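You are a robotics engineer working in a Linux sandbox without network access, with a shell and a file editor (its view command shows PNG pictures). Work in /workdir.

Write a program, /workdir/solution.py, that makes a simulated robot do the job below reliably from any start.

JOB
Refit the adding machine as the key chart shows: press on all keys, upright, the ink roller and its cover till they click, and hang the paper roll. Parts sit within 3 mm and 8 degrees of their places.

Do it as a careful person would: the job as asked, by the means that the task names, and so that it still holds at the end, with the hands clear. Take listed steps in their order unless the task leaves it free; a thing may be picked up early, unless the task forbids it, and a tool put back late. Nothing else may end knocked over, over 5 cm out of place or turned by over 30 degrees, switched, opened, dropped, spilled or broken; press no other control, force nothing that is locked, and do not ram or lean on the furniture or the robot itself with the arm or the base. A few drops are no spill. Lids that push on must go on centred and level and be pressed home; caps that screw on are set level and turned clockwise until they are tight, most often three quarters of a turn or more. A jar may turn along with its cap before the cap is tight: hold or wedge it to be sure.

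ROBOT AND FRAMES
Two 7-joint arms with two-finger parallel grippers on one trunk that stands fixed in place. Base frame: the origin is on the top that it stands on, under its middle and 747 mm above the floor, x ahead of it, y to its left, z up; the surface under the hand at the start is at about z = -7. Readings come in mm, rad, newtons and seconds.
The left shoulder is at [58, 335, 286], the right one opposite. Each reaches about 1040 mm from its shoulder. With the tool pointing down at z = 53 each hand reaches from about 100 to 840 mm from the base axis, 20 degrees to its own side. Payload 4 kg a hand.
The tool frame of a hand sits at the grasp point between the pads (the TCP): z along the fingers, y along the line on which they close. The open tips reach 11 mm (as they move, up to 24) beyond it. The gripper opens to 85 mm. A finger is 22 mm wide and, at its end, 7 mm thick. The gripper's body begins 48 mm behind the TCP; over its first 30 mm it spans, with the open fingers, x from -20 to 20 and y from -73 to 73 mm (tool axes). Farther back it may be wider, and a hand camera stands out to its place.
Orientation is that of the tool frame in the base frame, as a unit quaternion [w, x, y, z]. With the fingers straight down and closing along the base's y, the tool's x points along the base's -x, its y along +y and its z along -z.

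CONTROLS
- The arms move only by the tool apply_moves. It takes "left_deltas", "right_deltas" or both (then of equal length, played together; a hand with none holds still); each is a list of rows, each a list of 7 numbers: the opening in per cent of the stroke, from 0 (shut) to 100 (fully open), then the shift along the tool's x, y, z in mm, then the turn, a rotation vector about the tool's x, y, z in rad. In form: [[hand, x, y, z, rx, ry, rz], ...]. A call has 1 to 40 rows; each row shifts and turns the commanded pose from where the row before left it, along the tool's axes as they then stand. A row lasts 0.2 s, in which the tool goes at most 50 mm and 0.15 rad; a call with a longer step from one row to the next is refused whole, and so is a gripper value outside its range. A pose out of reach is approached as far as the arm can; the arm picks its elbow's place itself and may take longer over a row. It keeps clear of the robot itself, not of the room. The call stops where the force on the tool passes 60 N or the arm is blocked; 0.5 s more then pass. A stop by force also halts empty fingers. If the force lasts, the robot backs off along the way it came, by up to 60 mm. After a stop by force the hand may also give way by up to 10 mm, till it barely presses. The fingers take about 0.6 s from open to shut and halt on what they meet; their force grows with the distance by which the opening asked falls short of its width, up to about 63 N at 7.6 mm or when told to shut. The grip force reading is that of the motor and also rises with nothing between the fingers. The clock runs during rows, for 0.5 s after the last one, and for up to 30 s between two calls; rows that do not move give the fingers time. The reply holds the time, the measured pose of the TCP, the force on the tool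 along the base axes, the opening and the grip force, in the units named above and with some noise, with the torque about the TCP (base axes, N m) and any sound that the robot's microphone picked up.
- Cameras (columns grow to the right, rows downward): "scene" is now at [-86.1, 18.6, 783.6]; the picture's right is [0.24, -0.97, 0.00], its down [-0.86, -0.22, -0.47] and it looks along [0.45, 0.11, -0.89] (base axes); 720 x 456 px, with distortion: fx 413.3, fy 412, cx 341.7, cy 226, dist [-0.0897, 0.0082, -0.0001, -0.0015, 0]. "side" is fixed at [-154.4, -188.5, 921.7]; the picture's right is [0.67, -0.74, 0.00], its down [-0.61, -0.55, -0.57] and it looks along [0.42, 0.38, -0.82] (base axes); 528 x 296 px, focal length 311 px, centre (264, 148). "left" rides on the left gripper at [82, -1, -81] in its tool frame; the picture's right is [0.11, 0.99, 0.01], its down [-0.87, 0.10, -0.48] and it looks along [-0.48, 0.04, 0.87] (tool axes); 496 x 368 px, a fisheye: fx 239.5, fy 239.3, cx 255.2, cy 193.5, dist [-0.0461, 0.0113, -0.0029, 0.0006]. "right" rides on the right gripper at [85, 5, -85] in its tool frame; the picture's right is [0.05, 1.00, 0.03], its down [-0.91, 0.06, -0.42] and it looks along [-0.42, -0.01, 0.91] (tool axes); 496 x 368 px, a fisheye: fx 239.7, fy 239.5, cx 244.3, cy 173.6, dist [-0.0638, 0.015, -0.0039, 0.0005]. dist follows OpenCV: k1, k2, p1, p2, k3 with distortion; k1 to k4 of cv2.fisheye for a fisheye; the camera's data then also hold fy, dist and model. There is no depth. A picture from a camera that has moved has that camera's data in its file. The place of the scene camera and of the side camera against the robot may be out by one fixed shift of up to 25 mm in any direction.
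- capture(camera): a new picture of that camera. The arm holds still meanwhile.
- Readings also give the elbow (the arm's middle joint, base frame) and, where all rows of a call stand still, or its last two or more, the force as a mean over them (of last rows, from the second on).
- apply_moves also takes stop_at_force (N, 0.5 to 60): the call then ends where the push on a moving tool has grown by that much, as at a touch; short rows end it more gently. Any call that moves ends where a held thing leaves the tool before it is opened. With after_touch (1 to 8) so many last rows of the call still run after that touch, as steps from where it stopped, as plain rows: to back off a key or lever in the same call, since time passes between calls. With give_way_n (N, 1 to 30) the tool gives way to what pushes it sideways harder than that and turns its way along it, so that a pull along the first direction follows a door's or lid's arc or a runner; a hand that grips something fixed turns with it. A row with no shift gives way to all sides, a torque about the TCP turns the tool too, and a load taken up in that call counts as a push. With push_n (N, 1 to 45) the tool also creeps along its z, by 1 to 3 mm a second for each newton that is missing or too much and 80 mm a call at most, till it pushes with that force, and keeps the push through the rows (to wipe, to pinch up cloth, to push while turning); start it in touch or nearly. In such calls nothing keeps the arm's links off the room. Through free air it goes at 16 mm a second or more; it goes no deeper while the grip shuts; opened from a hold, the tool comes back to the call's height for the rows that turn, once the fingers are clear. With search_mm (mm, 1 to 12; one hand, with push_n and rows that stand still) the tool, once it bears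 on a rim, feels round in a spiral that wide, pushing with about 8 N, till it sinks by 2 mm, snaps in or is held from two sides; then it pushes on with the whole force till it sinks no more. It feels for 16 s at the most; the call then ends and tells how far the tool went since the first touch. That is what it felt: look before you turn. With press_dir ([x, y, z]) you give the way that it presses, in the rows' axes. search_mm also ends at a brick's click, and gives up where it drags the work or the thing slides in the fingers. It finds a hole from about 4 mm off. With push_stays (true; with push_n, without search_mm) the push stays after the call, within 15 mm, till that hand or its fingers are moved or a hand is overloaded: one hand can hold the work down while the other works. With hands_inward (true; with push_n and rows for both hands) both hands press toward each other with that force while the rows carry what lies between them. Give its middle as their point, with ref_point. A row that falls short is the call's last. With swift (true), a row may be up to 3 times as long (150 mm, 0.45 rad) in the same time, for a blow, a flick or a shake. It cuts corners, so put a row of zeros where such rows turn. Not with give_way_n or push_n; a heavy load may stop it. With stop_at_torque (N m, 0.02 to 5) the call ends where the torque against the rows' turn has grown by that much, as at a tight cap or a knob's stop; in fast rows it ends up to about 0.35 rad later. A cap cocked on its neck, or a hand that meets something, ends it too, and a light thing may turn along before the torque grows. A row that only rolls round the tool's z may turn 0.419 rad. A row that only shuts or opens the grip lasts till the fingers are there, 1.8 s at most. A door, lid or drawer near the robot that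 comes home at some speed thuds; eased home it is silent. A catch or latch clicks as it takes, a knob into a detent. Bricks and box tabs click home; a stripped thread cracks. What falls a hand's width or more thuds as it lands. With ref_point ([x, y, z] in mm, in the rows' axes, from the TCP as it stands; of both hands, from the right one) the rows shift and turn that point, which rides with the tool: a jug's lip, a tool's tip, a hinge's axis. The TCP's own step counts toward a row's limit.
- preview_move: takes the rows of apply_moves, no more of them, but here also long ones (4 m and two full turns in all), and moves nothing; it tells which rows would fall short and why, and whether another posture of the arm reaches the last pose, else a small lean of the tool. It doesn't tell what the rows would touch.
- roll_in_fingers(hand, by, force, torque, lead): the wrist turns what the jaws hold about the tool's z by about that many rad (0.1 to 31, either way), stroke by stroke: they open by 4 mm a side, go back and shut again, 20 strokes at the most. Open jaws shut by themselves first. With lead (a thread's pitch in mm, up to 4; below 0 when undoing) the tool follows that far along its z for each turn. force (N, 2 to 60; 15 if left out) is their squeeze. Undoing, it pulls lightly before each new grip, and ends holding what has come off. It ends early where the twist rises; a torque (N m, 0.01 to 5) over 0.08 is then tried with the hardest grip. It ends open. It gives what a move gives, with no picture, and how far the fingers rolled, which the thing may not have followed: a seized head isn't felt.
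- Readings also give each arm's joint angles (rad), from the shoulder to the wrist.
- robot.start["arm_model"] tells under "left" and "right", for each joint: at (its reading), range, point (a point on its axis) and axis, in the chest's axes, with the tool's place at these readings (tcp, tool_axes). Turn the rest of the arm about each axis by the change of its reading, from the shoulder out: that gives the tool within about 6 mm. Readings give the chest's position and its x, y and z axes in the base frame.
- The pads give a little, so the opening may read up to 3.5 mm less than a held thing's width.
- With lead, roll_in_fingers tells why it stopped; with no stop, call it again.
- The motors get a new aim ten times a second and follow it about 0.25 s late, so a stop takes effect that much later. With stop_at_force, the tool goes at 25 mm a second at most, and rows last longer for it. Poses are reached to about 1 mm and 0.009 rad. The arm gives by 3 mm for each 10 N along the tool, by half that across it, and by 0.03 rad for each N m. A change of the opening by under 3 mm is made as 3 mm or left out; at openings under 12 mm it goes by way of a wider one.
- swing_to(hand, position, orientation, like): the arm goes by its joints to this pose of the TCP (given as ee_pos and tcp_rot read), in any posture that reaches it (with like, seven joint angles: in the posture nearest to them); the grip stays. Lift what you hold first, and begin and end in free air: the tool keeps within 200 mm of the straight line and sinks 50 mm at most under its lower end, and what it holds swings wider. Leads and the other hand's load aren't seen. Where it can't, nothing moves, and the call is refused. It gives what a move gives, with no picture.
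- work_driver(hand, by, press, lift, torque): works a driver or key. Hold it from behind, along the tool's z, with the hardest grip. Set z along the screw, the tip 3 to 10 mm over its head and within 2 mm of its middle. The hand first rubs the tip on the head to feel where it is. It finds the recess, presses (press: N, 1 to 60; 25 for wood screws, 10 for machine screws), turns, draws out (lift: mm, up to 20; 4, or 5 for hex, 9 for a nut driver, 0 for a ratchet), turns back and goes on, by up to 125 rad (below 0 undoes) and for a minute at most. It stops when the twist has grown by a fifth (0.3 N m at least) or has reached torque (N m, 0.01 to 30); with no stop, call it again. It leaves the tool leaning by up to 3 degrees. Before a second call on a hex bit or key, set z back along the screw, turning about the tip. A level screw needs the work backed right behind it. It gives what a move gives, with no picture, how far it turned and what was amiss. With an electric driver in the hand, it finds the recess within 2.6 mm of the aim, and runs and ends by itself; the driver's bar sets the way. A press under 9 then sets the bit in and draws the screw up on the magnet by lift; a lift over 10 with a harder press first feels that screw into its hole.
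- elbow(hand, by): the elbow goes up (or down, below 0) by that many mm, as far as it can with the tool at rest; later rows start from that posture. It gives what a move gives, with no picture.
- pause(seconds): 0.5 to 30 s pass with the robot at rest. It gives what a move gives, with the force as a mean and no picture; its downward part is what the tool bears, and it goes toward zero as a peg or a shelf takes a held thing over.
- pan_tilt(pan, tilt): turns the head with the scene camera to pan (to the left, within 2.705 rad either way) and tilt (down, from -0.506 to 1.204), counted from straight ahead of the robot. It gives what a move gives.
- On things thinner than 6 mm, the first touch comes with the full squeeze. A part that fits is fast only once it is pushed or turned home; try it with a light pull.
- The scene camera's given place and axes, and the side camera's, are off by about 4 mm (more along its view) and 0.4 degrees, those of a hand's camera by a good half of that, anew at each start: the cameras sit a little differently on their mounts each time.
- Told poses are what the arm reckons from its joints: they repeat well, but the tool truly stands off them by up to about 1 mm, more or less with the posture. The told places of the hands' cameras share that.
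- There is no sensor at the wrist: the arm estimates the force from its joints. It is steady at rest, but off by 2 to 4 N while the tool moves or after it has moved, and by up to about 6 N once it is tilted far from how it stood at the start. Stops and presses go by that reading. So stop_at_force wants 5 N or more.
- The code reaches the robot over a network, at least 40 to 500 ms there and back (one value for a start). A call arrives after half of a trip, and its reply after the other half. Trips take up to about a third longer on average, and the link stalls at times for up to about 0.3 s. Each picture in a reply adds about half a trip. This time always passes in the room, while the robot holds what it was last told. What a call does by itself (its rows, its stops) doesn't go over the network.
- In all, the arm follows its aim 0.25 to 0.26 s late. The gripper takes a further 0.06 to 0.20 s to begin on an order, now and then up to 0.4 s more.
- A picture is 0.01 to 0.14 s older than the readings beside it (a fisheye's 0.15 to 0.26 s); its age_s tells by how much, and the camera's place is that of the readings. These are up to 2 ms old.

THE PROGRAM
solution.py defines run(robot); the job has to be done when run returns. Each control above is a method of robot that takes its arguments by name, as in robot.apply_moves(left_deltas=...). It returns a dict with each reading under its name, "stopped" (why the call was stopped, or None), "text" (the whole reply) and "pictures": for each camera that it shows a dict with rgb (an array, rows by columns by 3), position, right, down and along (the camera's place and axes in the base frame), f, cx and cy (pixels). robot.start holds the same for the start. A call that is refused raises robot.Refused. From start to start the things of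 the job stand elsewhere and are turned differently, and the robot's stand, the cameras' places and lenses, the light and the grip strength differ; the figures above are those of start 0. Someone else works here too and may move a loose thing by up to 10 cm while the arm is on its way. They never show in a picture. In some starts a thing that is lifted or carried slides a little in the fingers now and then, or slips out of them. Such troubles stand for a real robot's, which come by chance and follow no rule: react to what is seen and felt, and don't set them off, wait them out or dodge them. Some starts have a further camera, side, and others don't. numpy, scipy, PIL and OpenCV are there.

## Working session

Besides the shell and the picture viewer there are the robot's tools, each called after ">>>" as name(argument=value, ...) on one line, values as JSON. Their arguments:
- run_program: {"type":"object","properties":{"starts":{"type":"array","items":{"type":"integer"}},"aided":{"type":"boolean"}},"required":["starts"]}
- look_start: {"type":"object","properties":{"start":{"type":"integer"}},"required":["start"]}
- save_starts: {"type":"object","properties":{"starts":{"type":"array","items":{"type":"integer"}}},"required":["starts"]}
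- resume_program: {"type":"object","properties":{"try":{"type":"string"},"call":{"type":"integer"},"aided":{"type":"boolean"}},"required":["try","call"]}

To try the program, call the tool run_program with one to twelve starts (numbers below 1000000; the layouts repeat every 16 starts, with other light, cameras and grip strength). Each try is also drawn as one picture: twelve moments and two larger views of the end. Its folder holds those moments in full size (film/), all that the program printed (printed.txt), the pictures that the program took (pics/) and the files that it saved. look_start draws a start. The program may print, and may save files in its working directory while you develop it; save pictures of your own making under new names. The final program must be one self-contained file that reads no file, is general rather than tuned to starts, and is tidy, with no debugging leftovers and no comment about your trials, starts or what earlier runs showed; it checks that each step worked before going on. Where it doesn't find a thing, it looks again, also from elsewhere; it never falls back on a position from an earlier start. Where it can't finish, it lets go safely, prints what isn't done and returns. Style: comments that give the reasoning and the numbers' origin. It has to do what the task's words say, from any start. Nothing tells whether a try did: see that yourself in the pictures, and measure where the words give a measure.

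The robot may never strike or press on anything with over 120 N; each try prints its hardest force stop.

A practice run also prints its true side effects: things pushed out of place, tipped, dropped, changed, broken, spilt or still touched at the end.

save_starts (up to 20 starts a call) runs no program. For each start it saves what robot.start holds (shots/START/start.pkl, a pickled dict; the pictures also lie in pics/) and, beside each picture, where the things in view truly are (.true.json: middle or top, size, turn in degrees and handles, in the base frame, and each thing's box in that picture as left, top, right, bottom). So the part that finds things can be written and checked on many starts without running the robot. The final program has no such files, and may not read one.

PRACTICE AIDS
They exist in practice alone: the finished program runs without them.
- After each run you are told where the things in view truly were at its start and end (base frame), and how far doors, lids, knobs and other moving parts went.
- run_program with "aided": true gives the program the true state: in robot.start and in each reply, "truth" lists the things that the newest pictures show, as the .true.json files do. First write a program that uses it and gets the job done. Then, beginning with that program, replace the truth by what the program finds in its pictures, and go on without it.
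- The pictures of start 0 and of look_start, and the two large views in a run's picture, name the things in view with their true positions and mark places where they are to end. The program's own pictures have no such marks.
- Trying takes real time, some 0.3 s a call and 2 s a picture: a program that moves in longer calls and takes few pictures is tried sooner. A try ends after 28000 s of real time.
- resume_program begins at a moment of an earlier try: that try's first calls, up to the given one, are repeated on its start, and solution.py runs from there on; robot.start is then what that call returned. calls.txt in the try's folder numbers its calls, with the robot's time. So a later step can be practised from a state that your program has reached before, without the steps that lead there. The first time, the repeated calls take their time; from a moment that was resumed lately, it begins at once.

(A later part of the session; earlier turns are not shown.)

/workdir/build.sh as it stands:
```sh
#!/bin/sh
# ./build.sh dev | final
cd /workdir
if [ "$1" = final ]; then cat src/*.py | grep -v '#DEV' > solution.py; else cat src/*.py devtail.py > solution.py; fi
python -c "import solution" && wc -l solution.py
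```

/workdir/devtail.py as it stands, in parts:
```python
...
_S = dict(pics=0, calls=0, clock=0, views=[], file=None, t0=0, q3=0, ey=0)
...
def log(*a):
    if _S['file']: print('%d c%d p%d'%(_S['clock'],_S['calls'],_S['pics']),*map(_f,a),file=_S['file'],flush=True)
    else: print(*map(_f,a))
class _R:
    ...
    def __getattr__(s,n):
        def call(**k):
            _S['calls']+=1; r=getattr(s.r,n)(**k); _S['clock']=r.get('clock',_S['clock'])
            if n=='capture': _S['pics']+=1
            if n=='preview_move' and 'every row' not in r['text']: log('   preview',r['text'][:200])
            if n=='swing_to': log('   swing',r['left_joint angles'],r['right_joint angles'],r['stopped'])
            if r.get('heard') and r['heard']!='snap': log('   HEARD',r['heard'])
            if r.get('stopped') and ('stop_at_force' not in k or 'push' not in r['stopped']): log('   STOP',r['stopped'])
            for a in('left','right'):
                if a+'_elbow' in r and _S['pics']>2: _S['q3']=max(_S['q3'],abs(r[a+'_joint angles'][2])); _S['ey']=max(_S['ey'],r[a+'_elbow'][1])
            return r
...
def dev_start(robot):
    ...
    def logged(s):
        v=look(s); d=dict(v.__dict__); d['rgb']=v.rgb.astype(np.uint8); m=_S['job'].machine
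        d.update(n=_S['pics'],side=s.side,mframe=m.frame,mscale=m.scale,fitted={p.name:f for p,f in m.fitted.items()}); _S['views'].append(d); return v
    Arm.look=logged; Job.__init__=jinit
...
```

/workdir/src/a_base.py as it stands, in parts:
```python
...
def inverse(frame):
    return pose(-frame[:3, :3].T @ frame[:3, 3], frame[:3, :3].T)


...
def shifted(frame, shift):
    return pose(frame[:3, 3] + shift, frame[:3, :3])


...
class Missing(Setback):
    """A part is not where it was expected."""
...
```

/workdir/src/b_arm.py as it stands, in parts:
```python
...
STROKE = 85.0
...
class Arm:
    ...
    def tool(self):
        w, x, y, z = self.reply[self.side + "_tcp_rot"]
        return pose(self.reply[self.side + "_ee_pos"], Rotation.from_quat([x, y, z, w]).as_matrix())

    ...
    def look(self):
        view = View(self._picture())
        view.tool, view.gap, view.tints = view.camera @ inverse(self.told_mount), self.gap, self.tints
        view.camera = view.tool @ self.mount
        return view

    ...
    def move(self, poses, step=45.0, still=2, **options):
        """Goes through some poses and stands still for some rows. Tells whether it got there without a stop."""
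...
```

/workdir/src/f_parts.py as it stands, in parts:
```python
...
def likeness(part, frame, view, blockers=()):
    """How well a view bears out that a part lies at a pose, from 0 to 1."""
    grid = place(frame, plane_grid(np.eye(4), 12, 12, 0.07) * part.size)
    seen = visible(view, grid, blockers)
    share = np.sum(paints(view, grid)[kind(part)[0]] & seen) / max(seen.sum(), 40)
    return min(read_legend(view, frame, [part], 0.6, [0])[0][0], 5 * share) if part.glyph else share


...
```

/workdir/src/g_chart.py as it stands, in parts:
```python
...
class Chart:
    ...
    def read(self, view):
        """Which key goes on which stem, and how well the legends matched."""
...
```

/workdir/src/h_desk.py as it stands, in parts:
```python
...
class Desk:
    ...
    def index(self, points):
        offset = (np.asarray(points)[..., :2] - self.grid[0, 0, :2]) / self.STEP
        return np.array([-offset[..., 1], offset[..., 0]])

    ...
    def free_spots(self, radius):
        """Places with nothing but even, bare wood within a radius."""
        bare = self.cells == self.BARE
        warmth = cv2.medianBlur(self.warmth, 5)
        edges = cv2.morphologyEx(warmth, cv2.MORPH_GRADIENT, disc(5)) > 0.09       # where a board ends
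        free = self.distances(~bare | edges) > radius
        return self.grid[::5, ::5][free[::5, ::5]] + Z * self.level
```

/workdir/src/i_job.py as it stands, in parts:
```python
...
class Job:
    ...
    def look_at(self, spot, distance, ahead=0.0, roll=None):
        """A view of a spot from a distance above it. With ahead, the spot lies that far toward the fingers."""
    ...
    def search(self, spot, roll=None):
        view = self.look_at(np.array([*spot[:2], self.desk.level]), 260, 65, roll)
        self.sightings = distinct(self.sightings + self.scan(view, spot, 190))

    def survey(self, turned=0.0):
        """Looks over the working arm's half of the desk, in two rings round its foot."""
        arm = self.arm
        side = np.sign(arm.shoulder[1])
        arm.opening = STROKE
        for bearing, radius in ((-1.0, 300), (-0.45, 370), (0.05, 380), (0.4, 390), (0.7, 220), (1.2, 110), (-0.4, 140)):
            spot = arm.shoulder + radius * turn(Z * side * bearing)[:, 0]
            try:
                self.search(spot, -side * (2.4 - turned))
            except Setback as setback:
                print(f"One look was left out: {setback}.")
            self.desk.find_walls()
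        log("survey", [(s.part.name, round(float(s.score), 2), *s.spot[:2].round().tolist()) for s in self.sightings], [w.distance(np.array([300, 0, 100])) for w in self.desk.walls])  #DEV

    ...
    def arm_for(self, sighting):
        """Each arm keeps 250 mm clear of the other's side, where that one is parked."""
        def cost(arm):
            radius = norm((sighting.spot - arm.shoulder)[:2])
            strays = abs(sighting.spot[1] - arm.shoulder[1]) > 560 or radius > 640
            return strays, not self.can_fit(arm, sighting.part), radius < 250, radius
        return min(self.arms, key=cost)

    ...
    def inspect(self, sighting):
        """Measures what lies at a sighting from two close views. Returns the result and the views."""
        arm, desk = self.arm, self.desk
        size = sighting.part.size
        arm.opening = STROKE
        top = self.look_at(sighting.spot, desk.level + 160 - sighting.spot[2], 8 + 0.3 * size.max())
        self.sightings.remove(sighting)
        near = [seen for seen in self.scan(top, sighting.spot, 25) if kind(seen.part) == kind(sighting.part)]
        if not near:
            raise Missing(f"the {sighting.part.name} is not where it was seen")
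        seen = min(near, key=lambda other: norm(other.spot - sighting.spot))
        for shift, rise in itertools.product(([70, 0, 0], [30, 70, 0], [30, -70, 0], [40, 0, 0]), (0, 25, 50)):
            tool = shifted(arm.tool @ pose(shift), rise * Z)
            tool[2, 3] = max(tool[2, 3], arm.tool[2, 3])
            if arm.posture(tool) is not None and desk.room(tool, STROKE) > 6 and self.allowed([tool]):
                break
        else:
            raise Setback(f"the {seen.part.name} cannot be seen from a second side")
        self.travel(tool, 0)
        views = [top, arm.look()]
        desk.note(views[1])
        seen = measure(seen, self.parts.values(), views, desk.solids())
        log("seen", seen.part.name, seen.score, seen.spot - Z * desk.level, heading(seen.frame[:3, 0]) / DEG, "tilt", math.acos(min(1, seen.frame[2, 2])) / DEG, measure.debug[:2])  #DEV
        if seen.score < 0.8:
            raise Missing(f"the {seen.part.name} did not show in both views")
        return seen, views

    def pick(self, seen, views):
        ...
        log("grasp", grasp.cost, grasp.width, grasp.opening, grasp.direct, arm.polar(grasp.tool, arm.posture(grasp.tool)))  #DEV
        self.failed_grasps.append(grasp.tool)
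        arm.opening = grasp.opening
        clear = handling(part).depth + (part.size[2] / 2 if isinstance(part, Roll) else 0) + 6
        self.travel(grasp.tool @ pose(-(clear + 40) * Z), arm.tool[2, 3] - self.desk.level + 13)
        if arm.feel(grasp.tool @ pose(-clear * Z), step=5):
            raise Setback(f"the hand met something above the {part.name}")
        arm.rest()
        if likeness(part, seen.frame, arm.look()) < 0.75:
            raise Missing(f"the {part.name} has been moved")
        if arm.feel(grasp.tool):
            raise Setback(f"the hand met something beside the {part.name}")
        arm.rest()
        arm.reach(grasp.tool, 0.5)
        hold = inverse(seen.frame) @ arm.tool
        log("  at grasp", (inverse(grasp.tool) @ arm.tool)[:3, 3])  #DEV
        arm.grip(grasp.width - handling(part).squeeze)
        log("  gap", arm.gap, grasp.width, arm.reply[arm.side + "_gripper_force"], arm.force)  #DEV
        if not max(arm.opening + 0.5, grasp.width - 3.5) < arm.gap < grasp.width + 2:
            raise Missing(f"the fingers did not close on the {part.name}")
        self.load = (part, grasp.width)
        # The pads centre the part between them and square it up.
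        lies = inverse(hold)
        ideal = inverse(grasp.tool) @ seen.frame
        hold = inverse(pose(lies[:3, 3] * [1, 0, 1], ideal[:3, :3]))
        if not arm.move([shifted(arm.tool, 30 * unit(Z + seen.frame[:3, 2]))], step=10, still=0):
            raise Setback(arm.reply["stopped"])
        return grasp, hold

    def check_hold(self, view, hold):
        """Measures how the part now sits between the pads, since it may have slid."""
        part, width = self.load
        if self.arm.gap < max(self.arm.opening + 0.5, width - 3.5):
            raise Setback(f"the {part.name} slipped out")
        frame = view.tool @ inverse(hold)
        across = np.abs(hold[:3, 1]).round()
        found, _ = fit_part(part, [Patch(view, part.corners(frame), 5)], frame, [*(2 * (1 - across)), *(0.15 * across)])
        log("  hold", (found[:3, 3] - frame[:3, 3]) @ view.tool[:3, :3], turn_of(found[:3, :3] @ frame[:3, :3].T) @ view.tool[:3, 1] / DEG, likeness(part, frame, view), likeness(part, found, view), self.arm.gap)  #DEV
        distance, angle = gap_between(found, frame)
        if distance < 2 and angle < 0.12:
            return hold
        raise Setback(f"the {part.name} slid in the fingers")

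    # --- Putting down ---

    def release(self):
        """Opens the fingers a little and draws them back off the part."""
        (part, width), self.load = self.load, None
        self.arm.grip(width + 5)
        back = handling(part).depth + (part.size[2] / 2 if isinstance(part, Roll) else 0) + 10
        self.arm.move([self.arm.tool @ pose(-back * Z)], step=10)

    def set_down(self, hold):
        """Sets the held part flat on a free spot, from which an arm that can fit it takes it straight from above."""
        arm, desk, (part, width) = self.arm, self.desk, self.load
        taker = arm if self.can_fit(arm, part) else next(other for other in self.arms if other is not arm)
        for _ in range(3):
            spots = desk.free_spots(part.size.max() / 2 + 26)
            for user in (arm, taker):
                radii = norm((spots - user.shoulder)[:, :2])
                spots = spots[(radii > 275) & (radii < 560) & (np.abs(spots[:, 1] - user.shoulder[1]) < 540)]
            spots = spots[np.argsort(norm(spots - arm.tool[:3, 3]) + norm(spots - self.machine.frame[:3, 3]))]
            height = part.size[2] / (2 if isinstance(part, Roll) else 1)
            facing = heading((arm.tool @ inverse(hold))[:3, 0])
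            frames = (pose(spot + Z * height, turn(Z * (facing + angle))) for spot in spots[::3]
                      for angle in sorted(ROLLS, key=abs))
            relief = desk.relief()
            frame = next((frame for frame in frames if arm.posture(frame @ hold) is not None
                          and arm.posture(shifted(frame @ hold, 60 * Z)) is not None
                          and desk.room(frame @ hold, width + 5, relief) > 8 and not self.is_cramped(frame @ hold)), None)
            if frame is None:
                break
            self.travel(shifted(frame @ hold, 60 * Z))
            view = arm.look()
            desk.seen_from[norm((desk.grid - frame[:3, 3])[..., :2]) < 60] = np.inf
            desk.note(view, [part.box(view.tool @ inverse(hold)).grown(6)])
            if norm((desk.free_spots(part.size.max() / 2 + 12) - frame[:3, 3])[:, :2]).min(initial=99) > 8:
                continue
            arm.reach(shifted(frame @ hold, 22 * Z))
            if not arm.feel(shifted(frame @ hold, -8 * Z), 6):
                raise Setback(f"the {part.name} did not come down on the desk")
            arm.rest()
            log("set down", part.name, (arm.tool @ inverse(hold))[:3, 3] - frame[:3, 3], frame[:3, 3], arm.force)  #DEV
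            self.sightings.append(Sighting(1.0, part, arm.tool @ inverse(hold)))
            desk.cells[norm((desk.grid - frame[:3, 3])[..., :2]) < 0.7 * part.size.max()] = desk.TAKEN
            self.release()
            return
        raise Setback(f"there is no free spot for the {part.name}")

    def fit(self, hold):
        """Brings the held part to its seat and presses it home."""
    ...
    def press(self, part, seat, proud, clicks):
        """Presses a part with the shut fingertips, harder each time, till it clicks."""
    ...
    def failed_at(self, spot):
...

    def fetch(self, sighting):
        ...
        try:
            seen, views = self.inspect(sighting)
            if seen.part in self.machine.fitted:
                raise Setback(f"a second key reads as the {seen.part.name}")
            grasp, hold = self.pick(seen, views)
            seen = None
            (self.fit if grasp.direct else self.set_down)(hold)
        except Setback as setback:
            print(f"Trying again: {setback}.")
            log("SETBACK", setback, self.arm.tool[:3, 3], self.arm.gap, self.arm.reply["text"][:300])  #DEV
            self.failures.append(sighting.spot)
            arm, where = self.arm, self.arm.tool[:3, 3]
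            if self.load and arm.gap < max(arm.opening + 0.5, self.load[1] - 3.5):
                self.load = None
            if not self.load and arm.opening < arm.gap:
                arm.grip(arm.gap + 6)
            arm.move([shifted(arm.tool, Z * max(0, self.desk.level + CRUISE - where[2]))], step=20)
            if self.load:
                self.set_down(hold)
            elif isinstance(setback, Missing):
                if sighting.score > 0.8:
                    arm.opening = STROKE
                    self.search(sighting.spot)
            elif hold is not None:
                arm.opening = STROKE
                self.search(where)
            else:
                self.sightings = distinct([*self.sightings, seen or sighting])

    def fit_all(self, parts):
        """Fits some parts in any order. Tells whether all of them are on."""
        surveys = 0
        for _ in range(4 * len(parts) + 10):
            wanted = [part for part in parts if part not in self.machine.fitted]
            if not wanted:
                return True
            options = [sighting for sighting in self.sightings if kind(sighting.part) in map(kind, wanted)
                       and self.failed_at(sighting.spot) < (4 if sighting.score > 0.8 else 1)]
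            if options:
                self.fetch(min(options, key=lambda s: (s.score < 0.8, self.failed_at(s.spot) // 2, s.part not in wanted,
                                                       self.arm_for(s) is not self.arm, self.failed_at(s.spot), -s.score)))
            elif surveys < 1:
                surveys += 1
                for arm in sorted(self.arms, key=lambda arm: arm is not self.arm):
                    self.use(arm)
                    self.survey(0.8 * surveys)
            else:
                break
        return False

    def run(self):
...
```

```bash
cd /workdir && cp -r src src_old2 && python - <<'EOF'
import re
p='src/i_job.py'; s=open(p).read()
s=s.replace('''        if likeness(part, seen.frame, arm.look()) < 0.75:
            raise Missing(f"the {part.name} has been moved")
''','''        log("  there", likeness(part, seen.frame, mark(arm.look(), "pre", part, seen.frame)))  #DEV
''')
s=s.replace('''        if not arm.move([shifted(arm.tool, 30 * unit''','''        mark(arm.look(), "ref", part, arm.tool @ inverse(hold))  #DEV
        if not arm.move([shifted(arm.tool, 30 * unit''')
a=s.index('        frame = view.tool @ inverse(hold)\n        across'); b=s.index('    # --- Putting down')
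s=s[:a]+'''        mark(view, "held", part, view.tool @ inverse(hold))  #DEV
        return hold

'''+s[b:]
s=s.replace('''            view = arm.look()
            desk.seen_from''','''            view = arm.look()
            hold = self.check_hold(view, hold)
            desk.seen_from''')
s=s.replace('''            spots = desk.free_spots(part.size.max() / 2 + 26)''','''            spots = desk.free_spots(max(part.size.max() / 2 + 12, 35))''')
s=s.replace('''desk.free_spots(part.size.max() / 2 + 12) - frame''','''desk.free_spots(part.size.max() / 2 + 6) - frame''')
s=s.replace('''        if seen.score < 0.8:
            raise Missing''','''        mark(views[1], "seen", seen.part, seen.frame)  #DEV
        if seen.score < 0.8:
            raise Missing''')
s=s.replace('''                self.search(where)
''','''                self.search(where)
                for roll in (-1.6, 0, 1.6):  #DEV
                    mark(self.look_at(np.array([*where[:2], self.desk.level]), 200, 40, roll), "drop")  #DEV
''')
s=s.replace('''            if options:
                self.fetch(min(options, key=lambda s: (s.score < 0.8, self.failed_at(s.spot) // 2, s.part not in wanted,
                                                       self.arm_for(s) is not self.arm, self.failed_at(s.spot), -s.score)))
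''','''            if options:
                try:
                    self.fetch(min(options, key=lambda s: (s.score < 0.8, self.failed_at(s.spot) // 2, s.part not in wanted,
                                                       self.arm_for(s) is not self.arm, self.failed_at(s.spot), -s.score)))
                except (Setback, self.robot.Refused) as setback:
                    log("SETBACK2", setback, self.arm.gap)  #DEV
                    if self.load and self.arm.gap > self.arm.opening + 0.5:
                        raise
                    self.load = None
                    self.arm.opening = STROKE
                    self.search(self.arm.tool[:3, 3])
''')
s=s.replace('''            print(f"Trying again: {setback}.")
            log("SETBACK", setback, self.arm.tool[:3, 3], self.arm.gap, self.arm.reply["text"][:300])  #DEV''','''            log("SETBACK", setback, self.arm.tool[:3, 3], self.arm.gap)  #DEV''')
s=s.replace('''                print(f"One look was left out: {setback}.")''','''                log(f"One look was left out: {setback}.")  #DEV''')
s=s.replace('''        self.release()
        if not isinstance(part, Roll):
            self.press(part, seat, proud, clicks)
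''','''        self.release()
        mark(arm.look(), "placed", part, machine.frame @ shifted(seat, Z * proud))  #DEV
        if not isinstance(part, Roll):
            self.press(part, seat, proud, clicks)
''')
open(p,'w').write(s)
p='devtail.py'; s=open(p).read()
s=s.replace("if n=='capture': _S['pics']+=1","if n=='capture': _S['pics']+=1; _S['truth']=r.get('truth')")
s=s.replace("d.update(n=_S['pics'],","d.update(truth={t['name']:t for t in _S['truth'] or []},clock=_S['clock'],n=_S['pics'],")
s+='''def mark(view,tag,part=None,frame=None):
    _S['views'][-1].update(tag=tag,pname=part and part.name,pframe=frame); return view
'''
open(p,'w').write(s)
EOF
./build.sh dev
```

```text
1775 solution.py
```

>>> run_program(starts=[101,102,103,104,105,106,107,108,109,110,111,99], aided=true)

```text
start 101: the program ran to its end; ended at 2194 s after 1119 calls; force stops 0; side effects: none; picture: runs/009_start101/film.png
truly, at the start (base frame, mm): adding machine middle [311.0, 122.0, 39.0], turned -89.0 degrees; paper roll middle [406.0, -201.0, 30.0], turned -90.0 degrees; seven keycap middle [287.0, 388.0, 13.0], turned 176.0 degrees; eight keycap middle [105.0, 398.0, 5.0], turned 167.0 degrees; nine keycap middle [284.0, 437.0, 13.0], turned -139.0 degrees; divide keycap middle [286.0, -227.0, 13.0], turned -83.0 degrees; clear keycap middle [418.0, 427.0, 13.0], turned -19.0 degrees; four keycap middle [204.0, 456.0, 13.0], turned 141.0 degrees; five keycap middle [229.0, 373.0, 13.0], turned -67.0 degrees; six keycap middle [117.0, 273.0, 5.0], turned 2.0 degrees; times keycap middle [332.0, 423.0, 13.0], turned 93.0 degrees; minus keycap middle [290.0, 336.0, 13.0], turned 8.0 degrees; one keycap middle [235.0, 425.0, 13.0], turned -126.0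 degrees; two keycap middle [151.0, -251.0, 5.0], turned -2.0 degrees; three keycap middle [249.0, -263.0, 13.0], turned 83.0 degrees; plus keycap middle [214.0, -159.0, 13.0], turned 66.0 degrees
truly, at the end (base frame, mm): adding machine middle [311.0, 122.0, 39.0], turned -90.0 degrees; paper roll middle [435.0, 123.0, 69.0], turned 91.0 degrees; seven keycap middle [271.0, 173.0, 38.0], turned -89.0 degrees; eight keycap middle [105.0, 398.0, 5.0], turned 167.0 degrees; nine keycap middle [272.0, 122.0, 38.0], turned -90.0 degrees; divide keycap middle [272.0, 96.0, 38.0], turned -88.0 degrees; clear keycap middle [272.0, 71.0, 38.0], turned -90.0 degrees; four keycap middle [246.0, 173.0, 38.0], turned -90.0 degrees; five keycap middle [246.0, 147.0, 38.0], turned -89.0 degrees; six keycap middle [246.0, 122.0, 38.0], turned -91.0 degrees; times keycap middle [247.0, 96.0, 38.0], turned -90.0 degrees; minus keycap middle [247.0, 71.0, 38.0], turned -90.0 degrees; one keycap middle [220.0, 173.0, 38.0], turned -91.0 degrees; two keycap middle [221.0, 147.0, 38.0], turned -90.0 degrees; three keycap middle [221.0, 121.0, 38.0], turned -89.0 degrees; plus keycap middle [208.0, 96.0, 38.0], turned -89.0 degrees
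Not done: ['8', 'ink roller', 'cover']

start 102: the program ran to its end; ended at 1687 s after 952 calls; force stops 0; side effects: none; picture: runs/009_start102/film.png
truly, at the start (base frame, mm): adding machine middle [332.0, 93.0, 34.0], turned -91.0 degrees; paper roll middle [430.0, -182.0, 24.0], turned 85.0 degrees; seven keycap middle [406.0, 267.0, 1.0], turned -178.0 degrees; eight keycap middle [158.0, 322.0, 1.0], turned 149.0 degrees; nine keycap middle [201.0, 291.0, 1.0], turned 149.0 degrees; divide keycap middle [195.0, 410.0, 1.0], turned 127.0 degrees; clear keycap middle [241.0, 266.0, 5.0], turned 98.0 degrees; four keycap middle [184.0, 366.0, 1.0], turned -88.0 degrees; five keycap middle [169.0, -184.0, 1.0], turned -143.0 degrees; six keycap middle [336.0, -159.0, 9.0], turned 148.0 degrees; times keycap middle [268.0, -295.0, 9.0], turned -128.0 degrees; minus keycap middle [338.0, 381.0, 9.0], turned -69.0 degrees; one keycap middle [164.0, 274.0, 1.0], turned 94.0 degrees; two keycap middle [310.0, 416.0, 9.0], turned -140.0 degrees; three keycap middle [445.0, 384.0, 9.0], turned -144.0 degrees; plus keycap middle [361.0, -232.0, 9.0], turned -20.0 degrees
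truly, at the end (base frame, mm): adding machine middle [333.0, 92.0, 34.0], turned -90.0 degrees; paper roll middle [451.0, 92.0, 62.0], turned -90.0 degrees; seven keycap middle [296.0, 141.0, 32.0], turned -90.0 degrees; eight keycap middle [296.0, 116.0, 32.0], turned -91.0 degrees; nine keycap middle [295.0, 92.0, 32.0], turned -90.0 degrees; divide keycap middle [295.0, 68.0, 32.0], turned -87.0 degrees; clear keycap middle [295.0, 43.0, 32.0], turned -87.0 degrees; four keycap middle [271.0, 141.0, 32.0], turned -90.0 degrees; five keycap middle [271.0, 116.0, 32.0], turned -90.0 degrees; six keycap middle [271.0, 92.0, 32.0], turned -92.0 degrees; times keycap middle [271.0, 68.0, 32.0], turned -90.0 degrees; minus keycap middle [271.0, 43.0, 32.0], turned -90.0 degrees; one keycap middle [247.0, 141.0, 32.0], turned -91.0 degrees; two keycap middle [247.0, 116.0, 32.0], turned -92.0 degrees; three keycap middle [247.0, 92.0, 32.0], turned -90.0 degrees; plus keycap middle [235.0, 68.0, 32.0], turned -90.0 degrees
Not done: ['ink roller']

start 103: the program ran to its end; ended at 1586 s after 1045 calls; force stops 0; side effects: none; picture: runs/009_start103/film.png
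truly, at the start (base frame, mm): adding machine middle [337.0, 155.0, 33.0], turned -96.0 degrees; paper roll middle [425.0, -193.0, 24.0], turned 91.0 degrees; seven keycap middle [291.0, 363.0, 7.0], turned -50.0 degrees; eight keycap middle [403.0, 308.0, 7.0], turned -107.0 degrees; nine keycap middle [215.0, 280.0, -1.0], turned -31.0 degrees; divide keycap middle [312.0, 306.0, 7.0], turned 13.0 degrees; clear keycap middle [140.0, 376.0, -1.0], turned 131.0 degrees; four keycap middle [165.0, 286.0, -1.0], turned 133.0 degrees; five keycap middle [190.0, -197.0, -1.0], turned 27.0 degrees; six keycap middle [322.0, 416.0, 7.0], turned 57.0 degrees; times keycap middle [192.0, 345.0, -1.0], turned -64.0 degrees; minus keycap middle [238.0, -260.0, 7.0], turned -29.0 degrees; one keycap middle [238.0, 406.0, 7.0], turned -35.0 degrees; two keycap middle [181.0, -255.0, -1.0], turned 71.0 degrees; three keycap middle [323.0, 495.0, -1.0], turned -125.0 degrees; plus keycap middle [314.0, -314.0, 7.0], turned 168.0 degrees
truly, at the end (base frame, mm): adding machine middle [337.0, 155.0, 33.0], turned -96.0 degrees; paper roll middle [461.0, 141.0, 63.0], turned 83.0 degrees; seven keycap middle [303.0, 210.0, 32.0], turned -96.0 degrees; eight keycap middle [300.0, 185.0, 32.0], turned -96.0 degrees; nine keycap middle [215.0, 280.0, -1.0], turned -31.0 degrees; divide keycap middle [294.0, 133.0, 32.0], turned -96.0 degrees; clear keycap middle [292.0, 108.0, 32.0], turned -96.0 degrees; four keycap middle [277.0, 213.0, 32.0], turned -96.0 degrees; five keycap middle [274.0, 187.0, 32.0], turned -96.0 degrees; six keycap middle [271.0, 162.0, 32.0], turned -97.0 degrees; times keycap middle [269.0, 136.0, 32.0], turned -95.0 degrees; minus keycap middle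 [266.0, 110.0, 32.0], turned -96.0 degrees; one keycap middle [251.0, 216.0, 32.0], turned -96.0 degrees; two keycap middle [249.0, 190.0, 32.0], turned -96.0 degrees; three keycap middle [246.0, 165.0, 32.0], turned -96.0 degrees; plus keycap middle [230.0, 140.0, 32.0], turned -99.0 degrees
Not done: ['9']

start 104: the program crashed; ended at 1363 s after 891 calls; force stops 0; side effects: calc roll is still touched; picture: runs/009_start104/film.png
truly, at the start (base frame, mm): adding machine middle [332.0, 45.0, 41.0], turned -112.0 degrees; paper roll middle [362.0, -332.0, 31.0], turned 77.0 degrees; seven keycap middle [172.0, -281.0, 14.0], turned 157.0 degrees; eight keycap middle [165.0, -358.0, 14.0], turned 14.0 degrees; nine keycap middle [383.0, 342.0, 14.0], turned -139.0 degrees; divide keycap middle [185.0, 223.0, 6.0], turned 43.0 degrees; clear keycap middle [235.0, 404.0, 6.0], turned 87.0 degrees; four keycap middle [421.0, 201.0, 14.0], turned -81.0 degrees; five keycap middle [342.0, 372.0, 14.0], turned -30.0 degrees; six keycap middle [371.0, 245.0, 14.0], turned 59.0 degrees; times keycap middle [265.0, 290.0, 6.0], turned 50.0 degrees; minus keycap middle [327.0, 328.0, 14.0], turned -144.0 degrees; one keycap middle [194.0, 269.0, 6.0], turned 135.0 degrees; two keycap middle [125.0, -246.0, 6.0], turned -137.0 degrees; three keycap middle [446.0, 351.0, 14.0], turned -52.0 degrees; plus keycap middle [488.0, 246.0, 14.0], turned -138.0 degrees
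truly, at the end (base frame, mm): adding machine middle [332.0, 45.0, 41.0], turned -112.0 degrees; paper roll middle [421.0, -113.0, 84.0], turned -89.0 degrees; seven keycap middle [314.0, 110.0, 40.0], turned -112.0 degrees; eight keycap middle [304.0, 85.0, 40.0], turned -113.0 degrees; nine keycap middle [294.0, 60.0, 40.0], turned -113.0 degrees; divide keycap middle [284.0, 36.0, 40.0], turned -110.0 degrees; clear keycap middle [275.0, 11.0, 40.0], turned -112.0 degrees; four keycap middle [289.0, 120.0, 40.0], turned -113.0 degrees; five keycap middle [279.0, 95.0, 40.0], turned -112.0 degrees; six keycap middle [270.0, 70.0, 40.0], turned -112.0 degrees; times keycap middle [260.0, 46.0, 40.0], turned -112.0 degrees; minus keycap middle [250.0, 21.0, 40.0], turned -112.0 degrees; one keycap middle [265.0, 129.0, 40.0], turned -112.0 degrees; two keycap middle [255.0, 105.0, 40.0], turned -112.0 degrees; three keycap middle [245.0, 80.0, 40.0], turned -111.0 degrees; plus keycap middle [223.0, 60.0, 40.0], turned -112.0 degrees
Traceback (most recent call last):
  File "solution.py", line 1659, in fetch
    (self.fit if grasp.direct else self.set_down)(hold)
    ~~~~~~~~~~~~~~~~~~~~~~~~~~~~~~~~~~~~~~~~~~~~~^^^^^^
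  File "solution.py", line 1613, in fit
    raise Setback("the machine is not where it was")
<run_path>.Setback: the machine is not where it was

During handling of the above exception, another exception occurred:

Traceback (most recent call last):
  File "solution.py", line 1734, in run
    job.run()
    ~~~~~~~^^
  File "solution.py", line 1722, in run
    self.fit_all(parts)
    ~~~~~~~~~~~~^^^^^^^
  File "solution.py", line 1694, in fit_all
    self.fetch(min(options, key=lambda s: (s.score < 0.8, self.failed_at(s.spot) // 2, s.part not in wanted,
    ~~~~~~~~~~^^^^^^^^^^^^^^^^^^^^^^^^^^^^^^^^^^^^^^^^^^^^^^^^^^^^^^^^^^^^^^^^^^^^^^^^^^^^^^^^^^^^^^^^^^^^^^
  File "solution.py", line 1670, in fetch
    self.set_down(hold)
    ~~~~~~~~~~~~~^^^^^^
  File "solution.py", line 1596, in set_down
    raise Setback(f"there is no free spot for the {part.name}")
<run_path>.Setback: there is no free spot for the paper roll

start 105: the program ran to its end; ended at 1611 s after 973 calls; force stops 0; side effects: none; picture: runs/009_start105/film.png
truly, at the start (base frame, mm): adding machine middle [261.0, 178.0, 33.0], turned -17.0 degrees; paper roll middle [428.0, -104.0, 24.0], turned 90.0 degrees; seven keycap middle [349.0, 459.0, 7.0], turned -18.0 degrees; eight keycap middle [309.0, 472.0, 7.0], turned 63.0 degrees; nine keycap middle [252.0, 467.0, 7.0], turned 175.0 degrees; divide keycap middle [199.0, 387.0, 0.0], turned -144.0 degrees; clear keycap middle [137.0, 400.0, 0.0], turned 16.0 degrees; four keycap middle [123.0, 520.0, 0.0], turned 104.0 degrees; five keycap middle [178.0, -182.0, 0.0], turned -135.0 degrees; six keycap middle [279.0, 389.0, 7.0], turned -57.0 degrees; times keycap middle [176.0, 493.0, 0.0], turned -178.0 degrees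; minus keycap middle [180.0, -138.0, 0.0], turned -36.0 degrees; one keycap middle [134.0, 360.0, 0.0], turned 26.0 degrees; two keycap middle [223.0, -170.0, 3.0], turned 107.0 degrees; three keycap middle [429.0, 372.0, 7.0], turned 106.0 degrees; plus keycap middle [326.0, -61.0, 8.0], turned -149.0 degrees
truly, at the end (base frame, mm): adding machine middle [324.0, 130.0, 33.0], turned -21.0 degrees; paper roll middle [367.0, 244.0, 62.0], turned 160.0 degrees; seven keycap middle [264.0, 112.0, 32.0], turned -21.0 degrees; eight keycap middle [287.0, 103.0, 32.0], turned -21.0 degrees; nine keycap middle [311.0, 94.0, 32.0], turned -21.0 degrees; divide keycap middle [334.0, 85.0, 32.0], turned -20.0 degrees; clear keycap middle [357.0, 77.0, 32.0], turned -20.0 degrees; four keycap middle [255.0, 88.0, 32.0], turned -20.0 degrees; five keycap middle [278.0, 79.0, 32.0], turned -21.0 degrees; six keycap middle [302.0, 71.0, 32.0], turned -20.0 degrees; times keycap middle [325.0, 62.0, 32.0], turned -20.0 degrees; minus keycap middle [348.0, 53.0, 32.0], turned -20.0 degrees; one keycap middle [246.0, 65.0, 32.0], turned -20.0 degrees; two keycap middle [270.0, 56.0, 32.0], turned -21.0 degrees; three keycap middle [293.0, 47.0, 32.0], turned -21.0 degrees; plus keycap middle [312.0, 27.0, 32.0], turned -19.0 degrees
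Not done: []

start 106: the program ran to its end; ended at 1189 s after 800 calls; force stops 0; side effects: none; picture: runs/009_start106/film.png
truly, at the start (base frame, mm): adding machine middle [429.0, 154.0, 33.0], turned -180.0 degrees; paper roll middle [454.0, -126.0, 24.0], turned 85.0 degrees; seven keycap middle [396.0, 365.0, 9.0], turned -179.0 degrees; eight keycap middle [200.0, 539.0, 1.0], turned -41.0 degrees; nine keycap middle [248.0, 473.0, 9.0], turned 90.0 degrees; divide keycap middle [159.0, 330.0, 1.0], turned 165.0 degrees; clear keycap middle [188.0, 489.0, 1.0], turned 122.0 degrees; four keycap middle [407.0, 433.0, 9.0], turned 163.0 degrees; five keycap middle [288.0, -225.0, 9.0], turned 154.0 degrees; six keycap middle [256.0, 370.0, 9.0], turned 4.0 degrees; times keycap middle [191.0, 396.0, 1.0], turned 112.0 degrees; minus keycap middle [315.0, 433.0, 9.0], turned 10.0 degrees; one keycap middle [321.0, -155.0, 9.0], turned 102.0 degrees; two keycap middle [192.0, -163.0, 1.0], turned 109.0 degrees; three keycap middle [290.0, 513.0, 9.0], turned 78.0 degrees; plus keycap middle [330.0, -59.0, 9.0], turned -27.0 degrees
truly, at the end (base frame, mm): adding machine middle [429.0, 154.0, 33.0], turned -180.0 degrees; paper roll middle [430.0, 39.0, 60.0], turned -180.0 degrees; seven keycap middle [476.0, 191.0, 31.0], turned -179.0 degrees; eight keycap middle [453.0, 191.0, 31.0], turned -180.0 degrees; nine keycap middle [429.0, 191.0, 31.0], turned -180.0 degrees; divide keycap middle [405.0, 191.0, 31.0], turned -180.0 degrees; clear keycap middle [381.0, 191.0, 31.0], turned -180.0 degrees; four keycap middle [476.0, 215.0, 31.0], turned -180.0 degrees; five keycap middle [452.0, 215.0, 31.0], turned -180.0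 degrees; six keycap middle [429.0, 215.0, 31.0], turned -180.0 degrees; times keycap middle [405.0, 215.0, 31.0], turned -179.0 degrees; minus keycap middle [381.0, 214.0, 31.0], turned -179.0 degrees; one keycap middle [476.0, 239.0, 31.0], turned -179.0 degrees; two keycap middle [452.0, 239.0, 31.0], turned -179.0 degrees; three keycap middle [428.0, 238.0, 31.0], turned -180.0 degrees; plus keycap middle [405.0, 250.0, 31.0], turned -179.0 degrees
Not done: []

start 107: the program ran to its end; ended at 1723 s after 1092 calls; force stops 0; side effects: none; picture: runs/009_start107/film.png
truly, at the start (base frame, mm): adding machine middle [339.0, 136.0, 33.0], turned -80.0 degrees; paper roll middle [409.0, -180.0, 24.0], turned 92.0 degrees; seven keycap middle [254.0, 478.0, 7.0], turned -2.0 degrees; eight keycap middle [275.0, -188.0, 7.0], turned -172.0 degrees; nine keycap middle [331.0, 360.0, 7.0], turned -42.0 degrees; divide keycap middle [154.0, 386.0, -1.0], turned 124.0 degrees; clear keycap middle [198.0, 433.0, -1.0], turned -67.0 degrees; four keycap middle [105.0, 428.0, -1.0], turned 83.0 degrees; five keycap middle [178.0, -243.0, -1.0], turned 123.0 degrees; six keycap middle [199.0, 473.0, -1.0], turned -97.0 degrees; times keycap middle [140.0, 295.0, -1.0], turned -58.0 degrees; minus keycap middle [172.0, -172.0, -1.0], turned 98.0 degrees; one keycap middle [184.0, 325.0, -1.0], turned -90.0 degrees; two keycap middle [292.0, 289.0, 7.0], turned 152.0 degrees; three keycap middle [421.0, 443.0, 7.0], turned -76.0 degrees; plus keycap middle [222.0, -149.0, 7.0], turned 71.0 degrees
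truly, at the end (base frame, mm): adding machine middle [343.0, 143.0, 33.0], turned -82.0 degrees; paper roll middle [464.0, 160.0, 63.0], turned -82.0 degrees; seven keycap middle [297.0, 188.0, 32.0], turned -82.0 degrees; eight keycap middle [300.0, 163.0, 32.0], turned -82.0 degrees; nine keycap middle [304.0, 138.0, 32.0], turned -83.0 degrees; divide keycap middle [307.0, 113.0, 32.0], turned -83.0 degrees; clear keycap middle [311.0, 88.0, 32.0], turned -82.0 degrees; four keycap middle [272.0, 185.0, 32.0], turned -83.0 degrees; five keycap middle [275.0, 160.0, 32.0], turned -82.0 degrees; six keycap middle [279.0, 135.0, 32.0], turned -83.0 degrees; times keycap middle [282.0, 110.0, 32.0], turned -83.0 degrees; minus keycap middle [286.0, 84.0, 32.0], turned -84.0 degrees; one keycap middle [247.0, 182.0, 32.0], turned -83.0 degrees; two keycap middle [250.0, 156.0, 32.0], turned -82.0 degrees; three keycap middle [254.0, 131.0, 32.0], turned -82.0 degrees; plus keycap middle [244.0, 104.0, 32.0], turned -83.0 degrees
Not done: []

start 108: the program crashed; ended at 584 s after 309 calls; force stops 0; side effects: calc four is still touched; picture: runs/009_start108/film.png
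truly, at the start (base frame, mm): adding machine middle [300.0, 67.0, 30.0], turned 62.0 degrees; paper roll middle [352.0, -199.0, 22.0], turned 84.0 degrees; seven keycap middle [420.0, 455.0, 7.0], turned 161.0 degrees; eight keycap middle [279.0, 306.0, 7.0], turned 9.0 degrees; nine keycap middle [228.0, 358.0, 7.0], turned -143.0 degrees; divide keycap middle [137.0, 393.0, -1.0], turned -88.0 degrees; clear keycap middle [254.0, -157.0, 7.0], turned -68.0 degrees; four keycap middle [326.0, 422.0, 7.0], turned -100.0 degrees; five keycap middle [149.0, -188.0, -1.0], turned -31.0 degrees; six keycap middle [408.0, 318.0, 7.0], turned 15.0 degrees; times keycap middle [159.0, 482.0, -1.0], turned 47.0 degrees; minus keycap middle [224.0, 287.0, 7.0], turned 87.0 degrees; one keycap middle [205.0, 485.0, -1.0], turned 125.0 degrees; two keycap middle [147.0, -243.0, -1.0], turned 84.0 degrees; three keycap middle [267.0, 379.0, 7.0], turned -145.0 degrees; plus keycap middle [262.0, -117.0, -1.0], turned 83.0 degrees
truly, at the end (base frame, mm): adding machine middle [300.0, 67.0, 30.0], turned 62.0 degrees; paper roll middle [352.0, -199.0, 22.0], turned 84.0 degrees; seven keycap middle [420.0, 455.0, 7.0], turned 161.0 degrees; eight keycap middle [321.0, 30.0, 29.0], turned 62.0 degrees; nine keycap middle [228.0, 358.0, 7.0], turned -143.0 degrees; divide keycap middle [137.0, 393.0, -1.0], turned -88.0 degrees; clear keycap middle [254.0, -157.0, 7.0], turned -68.0 degrees; four keycap middle [362.0, 37.0, 108.0], turned 69.0 degrees; five keycap middle [149.0, -188.0, -1.0], turned -31.0 degrees; six keycap middle [408.0, 318.0, 7.0], turned 15.0 degrees; times keycap middle [159.0, 482.0, -1.0], turned 47.0 degrees; minus keycap middle [224.0, 287.0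, 7.0], turned 87.0 degrees; one keycap middle [351.0, -13.0, 29.0], turned 62.0 degrees; two keycap middle [147.0, -243.0, -1.0], turned 84.0 degrees; three keycap middle [267.0, 379.0, 7.0], turned -145.0 degrees; plus keycap middle [262.0, -117.0, -1.0], turned 83.0 degrees
Traceback (most recent call last):
  File "solution.py", line 1659, in fetch
    (self.fit if grasp.direct else self.set_down)(hold)
    ~~~~~~~~~~~~~~~~~~~~~~~~~~~~~~~~~~~~~~~~~~~~~^^^^^^
  File "solution.py", line 1609, in fit
    self.travel(above(height), CRUISE if height > low else 0)
    ~~~~~~~~~~~^^^^^^^^^^^^^^^^^^^^^^^^^^^^^^^^^^^^^^^^^^^^^^
  File "solution.py", line 1309, in travel
    arm.reach(goal, tolerance)
    ~~~~~~~~~^^^^^^^^^^^^^^^^^
  File "solution.py", line 292, in reach
    raise Setback(f"the {self.side} arm fell short of a pose")
<run_path>.Setback: the left arm fell short of a pose

During handling of the above exception, another exception occurred:

Traceback (most recent call last):
  File "solution.py", line 1734, in run
    job.run()
    ~~~~~~~^^
  File "solution.py", line 1722, in run
    self.fit_all(parts)
    ~~~~~~~~~~~~^^^^^^^
  File "solution.py", line 1694, in fit_all
    self.fetch(min(options, key=lambda s: (s.score < 0.8, self.failed_at(s.spot) // 2, s.part not in wanted,
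    ~~~~~~~~~~^^^^^^^^^^^^^^^^^^^^^^^^^^^^^^^^^^^^^^^^^^^^^^^^^^^^^^^^^^^^^^^^^^^^^^^^^^^^^^^^^^^^^^^^^^^^^^
  File "solution.py", line 1670, in fetch
    self.set_down(hold)
    ~~~~~~~~~~~~~^^^^^^
  File "solution.py", line 1580, in set_down
    self.travel(shifted(frame @ hold, 60 * Z))
    ~~~~~~~~~~~^^^^^^^^^^^^^^^^^^^^^^^^^^^^^^^
  File "solution.py", line 1309, in travel
    arm.reach(goal, tolerance)
    ~~~~~~~~~^^^^^^^^^^^^^^^^^
  File "solution.py", line 292, in reach
    raise Setback(f"the {self.side} arm fell short of a pose")
<run_path>.Setback: the left arm fell short of a pose

start 109: the program ran to its end; ended at 1718 s after 928 calls; force stops 0; side effects: none; picture: runs/009_start109/film.png
truly, at the start (base frame, mm): adding machine middle [335.0, 70.0, 35.0], turned -95.0 degrees; paper roll middle [400.0, -254.0, 25.0], turned 84.0 degrees; seven keycap middle [356.0, 281.0, 9.0], turned -98.0 degrees; eight keycap middle [227.0, 400.0, 1.0], turned -147.0 degrees; nine keycap middle [245.0, 265.0, 7.0], turned -38.0 degrees; divide keycap middle [353.0, 224.0, 9.0], turned 3.0 degrees; clear keycap middle [471.0, 313.0, 9.0], turned -28.0 degrees; four keycap middle [322.0, 401.0, 9.0], turned -44.0 degrees; five keycap middle [288.0, -302.0, 9.0], turned 134.0 degrees; six keycap middle [307.0, 243.0, 9.0], turned -78.0 degrees; times keycap middle [238.0, 208.0, 5.0], turned -146.0 degrees; minus keycap middle [188.0, -305.0, 1.0], turned 91.0 degrees; one keycap middle [149.0, 231.0, 1.0], turned 105.0 degrees; two keycap middle [146.0, -323.0, 1.0], turned -35.0 degrees; three keycap middle [311.0, 288.0, 9.0], turned -70.0 degrees; plus keycap middle [212.0, -204.0, 9.0], turned -59.0 degrees
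truly, at the end (base frame, mm): adding machine middle [334.0, 75.0, 35.0], turned -96.0 degrees; paper roll middle [456.0, 61.0, 64.0], turned -96.0 degrees; seven keycap middle [301.0, 129.0, 33.0], turned -97.0 degrees; eight keycap middle [299.0, 105.0, 33.0], turned -96.0 degrees; nine keycap middle [296.0, 80.0, 33.0], turned -97.0 degrees; divide keycap middle [293.0, 55.0, 33.0], turned -98.0 degrees; clear keycap middle [290.0, 30.0, 33.0], turned -97.0 degrees; four keycap middle [276.0, 132.0, 33.0], turned -97.0 degrees; five keycap middle [274.0, 107.0, 33.0], turned -97.0 degrees; six keycap middle [271.0, 82.0, 33.0], turned -97.0 degrees; times keycap middle [268.0, 58.0, 33.0], turned -97.0 degrees; minus keycap middle [188.0, -305.0, 1.0], turned 91.0 degrees; one keycap middle [252.0, 135.0, 33.0], turned -96.0 degrees; two keycap middle [249.0, 110.0, 33.0], turned -96.0 degrees; three keycap middle [246.0, 85.0, 33.0], turned -97.0 degrees; plus keycap middle [231.0, 62.0, 33.0], turned -97.0 degrees
Not done: ['minus']

start 110: the program crashed; ended at 31 s after 18 calls; force stops 0; side effects: none; picture: runs/009_start110/film.png
truly, at the start (base frame, mm): adding machine middle [334.0, 55.0, 35.0], turned -100.0 degrees; paper roll middle [371.0, -257.0, 26.0], turned 90.0 degrees; seven keycap middle [320.0, 318.0, 11.0], turned -92.0 degrees; eight keycap middle [172.0, 267.0, 3.0], turned 156.0 degrees; nine keycap middle [290.0, 200.0, 11.0], turned -16.0 degrees; divide keycap middle [250.0, 316.0, 11.0], turned -41.0 degrees; clear keycap middle [271.0, 267.0, 11.0], turned 125.0 degrees; four keycap middle [293.0, 386.0, 11.0], turned -103.0 degrees; five keycap middle [150.0, -366.0, 3.0], turned 169.0 degrees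; six keycap middle [414.0, 310.0, 11.0], turned -155.0 degrees; times keycap middle [156.0, 348.0, 3.0], turned -176.0 degrees; minus keycap middle [161.0, -260.0, 3.0], turned -12.0 degrees; one keycap middle [361.0, 291.0, 11.0], turned 143.0 degrees; two keycap middle [244.0, 380.0, 11.0], turned 51.0 degrees; three keycap middle [263.0, -321.0, 11.0], turned -25.0 degrees; plus keycap middle [221.0, -216.0, 11.0], turned -87.0 degrees
truly, at the end (base frame, mm): adding machine middle [334.0, 55.0, 35.0], turned -100.0 degrees; paper roll middle [371.0, -257.0, 26.0], turned 90.0 degrees; seven keycap middle [320.0, 318.0, 11.0], turned -92.0 degrees; eight keycap middle [172.0, 267.0, 3.0], turned 156.0 degrees; nine keycap middle [290.0, 200.0, 11.0], turned -16.0 degrees; divide keycap middle [250.0, 316.0, 11.0], turned -41.0 degrees; clear keycap middle [271.0, 267.0, 11.0], turned 125.0 degrees; four keycap middle [293.0, 386.0, 11.0], turned -103.0 degrees; five keycap middle [150.0, -366.0, 3.0], turned 169.0 degrees; six keycap middle [414.0, 310.0, 11.0], turned -155.0 degrees; times keycap middle [156.0, 348.0, 3.0], turned -176.0 degrees; minus keycap middle [161.0, -260.0, 3.0], turned -12.0 degrees; one keycap middle [361.0, 291.0, 11.0], turned 143.0 degrees; two keycap middle [244.0, 380.0, 11.0], turned 51.0 degrees; three keycap middle [263.0, -321.0, 11.0], turned -25.0 degrees; plus keycap middle [221.0, -216.0, 11.0], turned -87.0 degrees
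Traceback (most recent call last):
  File "solution.py", line 1734, in run
    job.run()
    ~~~~~~~^^
  File "solution.py", line 1715, in run
    self.overview()
    ~~~~~~~~~~~~~^^
  File "solution.py", line 1352, in overview
    raise Setback("the machine and its chart were not found")
<run_path>.Setback: the machine and its chart were not found

start 111: the program ran to its end; ended at 1398 s after 930 calls; force stops 0; side effects: none; picture: runs/009_start111/film.png
truly, at the start (base frame, mm): adding machine middle [356.0, 70.0, 36.0], turned -98.0 degrees; paper roll middle [427.0, -243.0, 26.0], turned 86.0 degrees; seven keycap middle [241.0, -275.0, 10.0], turned -79.0 degrees; eight keycap middle [267.0, 381.0, 1.0], turned -28.0 degrees; nine keycap middle [485.0, 200.0, 9.0], turned -27.0 degrees; divide keycap middle [170.0, 251.0, 1.0], turned 172.0 degrees; clear keycap middle [387.0, 373.0, 9.0], turned -80.0 degrees; four keycap middle [506.0, 373.0, 9.0], turned -24.0 degrees; five keycap middle [332.0, 218.0, 9.0], turned 69.0 degrees; six keycap middle [193.0, 296.0, 1.0], turned -75.0 degrees; times keycap middle [350.0, 347.0, 9.0], turned 35.0 degrees; minus keycap middle [324.0, -267.0, 10.0], turned 8.0 degrees; one keycap middle [325.0, 390.0, 9.0], turned 72.0 degrees; two keycap middle [165.0, -352.0, 1.0], turned -113.0 degrees; three keycap middle [419.0, 400.0, 9.0], turned -150.0 degrees; plus keycap middle [273.0, -173.0, 10.0], turned -1.0 degrees
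truly, at the end (base frame, mm): adding machine middle [356.0, 70.0, 36.0], turned -98.0 degrees; paper roll middle [481.0, 52.0, 66.0], turned -98.0 degrees; seven keycap middle [235.0, -44.0, 1.0], turned 65.0 degrees; eight keycap middle [320.0, 101.0, 35.0], turned -98.0 degrees; nine keycap middle [317.0, 75.0, 35.0], turned -98.0 degrees; divide keycap middle [313.0, 50.0, 35.0], turned -98.0 degrees; clear keycap middle [310.0, 24.0, 35.0], turned -98.0 degrees; four keycap middle [298.0, 130.0, 35.0], turned -98.0 degrees; five keycap middle [295.0, 105.0, 35.0], turned -98.0 degrees; six keycap middle [291.0, 79.0, 35.0], turned -98.0 degrees; times keycap middle [287.0, 53.0, 35.0], turned -98.0 degrees; minus keycap middle [284.0, 27.0, 35.0], turned -98.0 degrees; one keycap middle [273.0, 134.0, 35.0], turned -98.0 degrees; two keycap middle [269.0, 108.0, 35.0], turned -98.0 degrees; three keycap middle [265.0, 82.0, 35.0], turned -98.0 degrees; plus keycap middle [249.0, 59.0, 35.0], turned -97.0 degrees
Not done: ['7']

start 99: the program crashed; ended at 118 s after 52 calls; force stops 0; side effects: none; picture: runs/009_start99/film.png
truly, at the start (base frame, mm): adding machine middle [336.0, 84.0, 39.0], turned -117.0 degrees; paper roll middle [346.0, -245.0, 29.0], turned 77.0 degrees; seven keycap middle [358.0, 385.0, 12.0], turned 98.0 degrees; eight keycap middle [205.0, 403.0, 4.0], turned 95.0 degrees; nine keycap middle [223.0, 332.0, 4.0], turned -130.0 degrees; divide keycap middle [446.0, 223.0, 12.0], turned -177.0 degrees; clear keycap middle [250.0, 415.0, 4.0], turned -107.0 degrees; four keycap middle [305.0, 357.0, 12.0], turned -94.0 degrees; five keycap middle [127.0, -276.0, 10.0], turned 53.0 degrees; six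 keycap middle [190.0, 251.0, 4.0], turned -10.0 degrees; times keycap middle [296.0, 330.0, 12.0], turned 6.0 degrees; minus keycap middle [118.0, -229.0, 4.0], turned -102.0 degrees; one keycap middle [272.0, 261.0, 12.0], turned 151.0 degrees; two keycap middle [118.0, -188.0, 4.0], turned -93.0 degrees; three keycap middle [514.0, 390.0, 12.0], turned -127.0 degrees; plus keycap middle [469.0, 357.0, 12.0], turned 164.0 degrees
truly, at the end (base frame, mm): adding machine middle [270.0, 42.0, 39.0], turned -116.0 degrees; paper roll middle [346.0, -245.0, 29.0], turned 77.0 degrees; seven keycap middle [358.0, 385.0, 12.0], turned 98.0 degrees; eight keycap middle [205.0, 403.0, 4.0], turned 95.0 degrees; nine keycap middle [223.0, 332.0, 4.0], turned -130.0 degrees; divide keycap middle [446.0, 223.0, 12.0], turned -177.0 degrees; clear keycap middle [250.0, 415.0, 4.0], turned -107.0 degrees; four keycap middle [305.0, 357.0, 12.0], turned -94.0 degrees; five keycap middle [127.0, -276.0, 10.0], turned 53.0 degrees; six keycap middle [190.0, 251.0, 4.0], turned -10.0 degrees; times keycap middle [296.0, 330.0, 12.0], turned 6.0 degrees; minus keycap middle [118.0, -229.0, 4.0], turned -102.0 degrees; one keycap middle [272.0, 261.0, 12.0], turned 151.0 degrees; two keycap middle [118.0, -188.0, 4.0], turned -93.0 degrees; three keycap middle [514.0, 390.0, 12.0], turned -127.0 degrees; plus keycap middle [469.0, 357.0, 12.0], turned 164.0 degrees
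Traceback (most recent call last):
  File "solution.py", line 1734, in run
    job.run()
    ~~~~~~~^^
  File "solution.py", line 1718, in run
    self.calibrate()
    ~~~~~~~~~~~~~~^^
  File "solution.py", line 1366, in calibrate
    arm.mount = calibrate(machine, views, finger_views)
                ~~~~~~~~~^^^^^^^^^^^^^^^^^^^^^^^^^^^^^^
  File "solution.py", line 623, in calibrate
    raise Setback("the machine was not seen clearly from two sides")
<run_path>.Setback: the machine was not seen clearly from two sides
```

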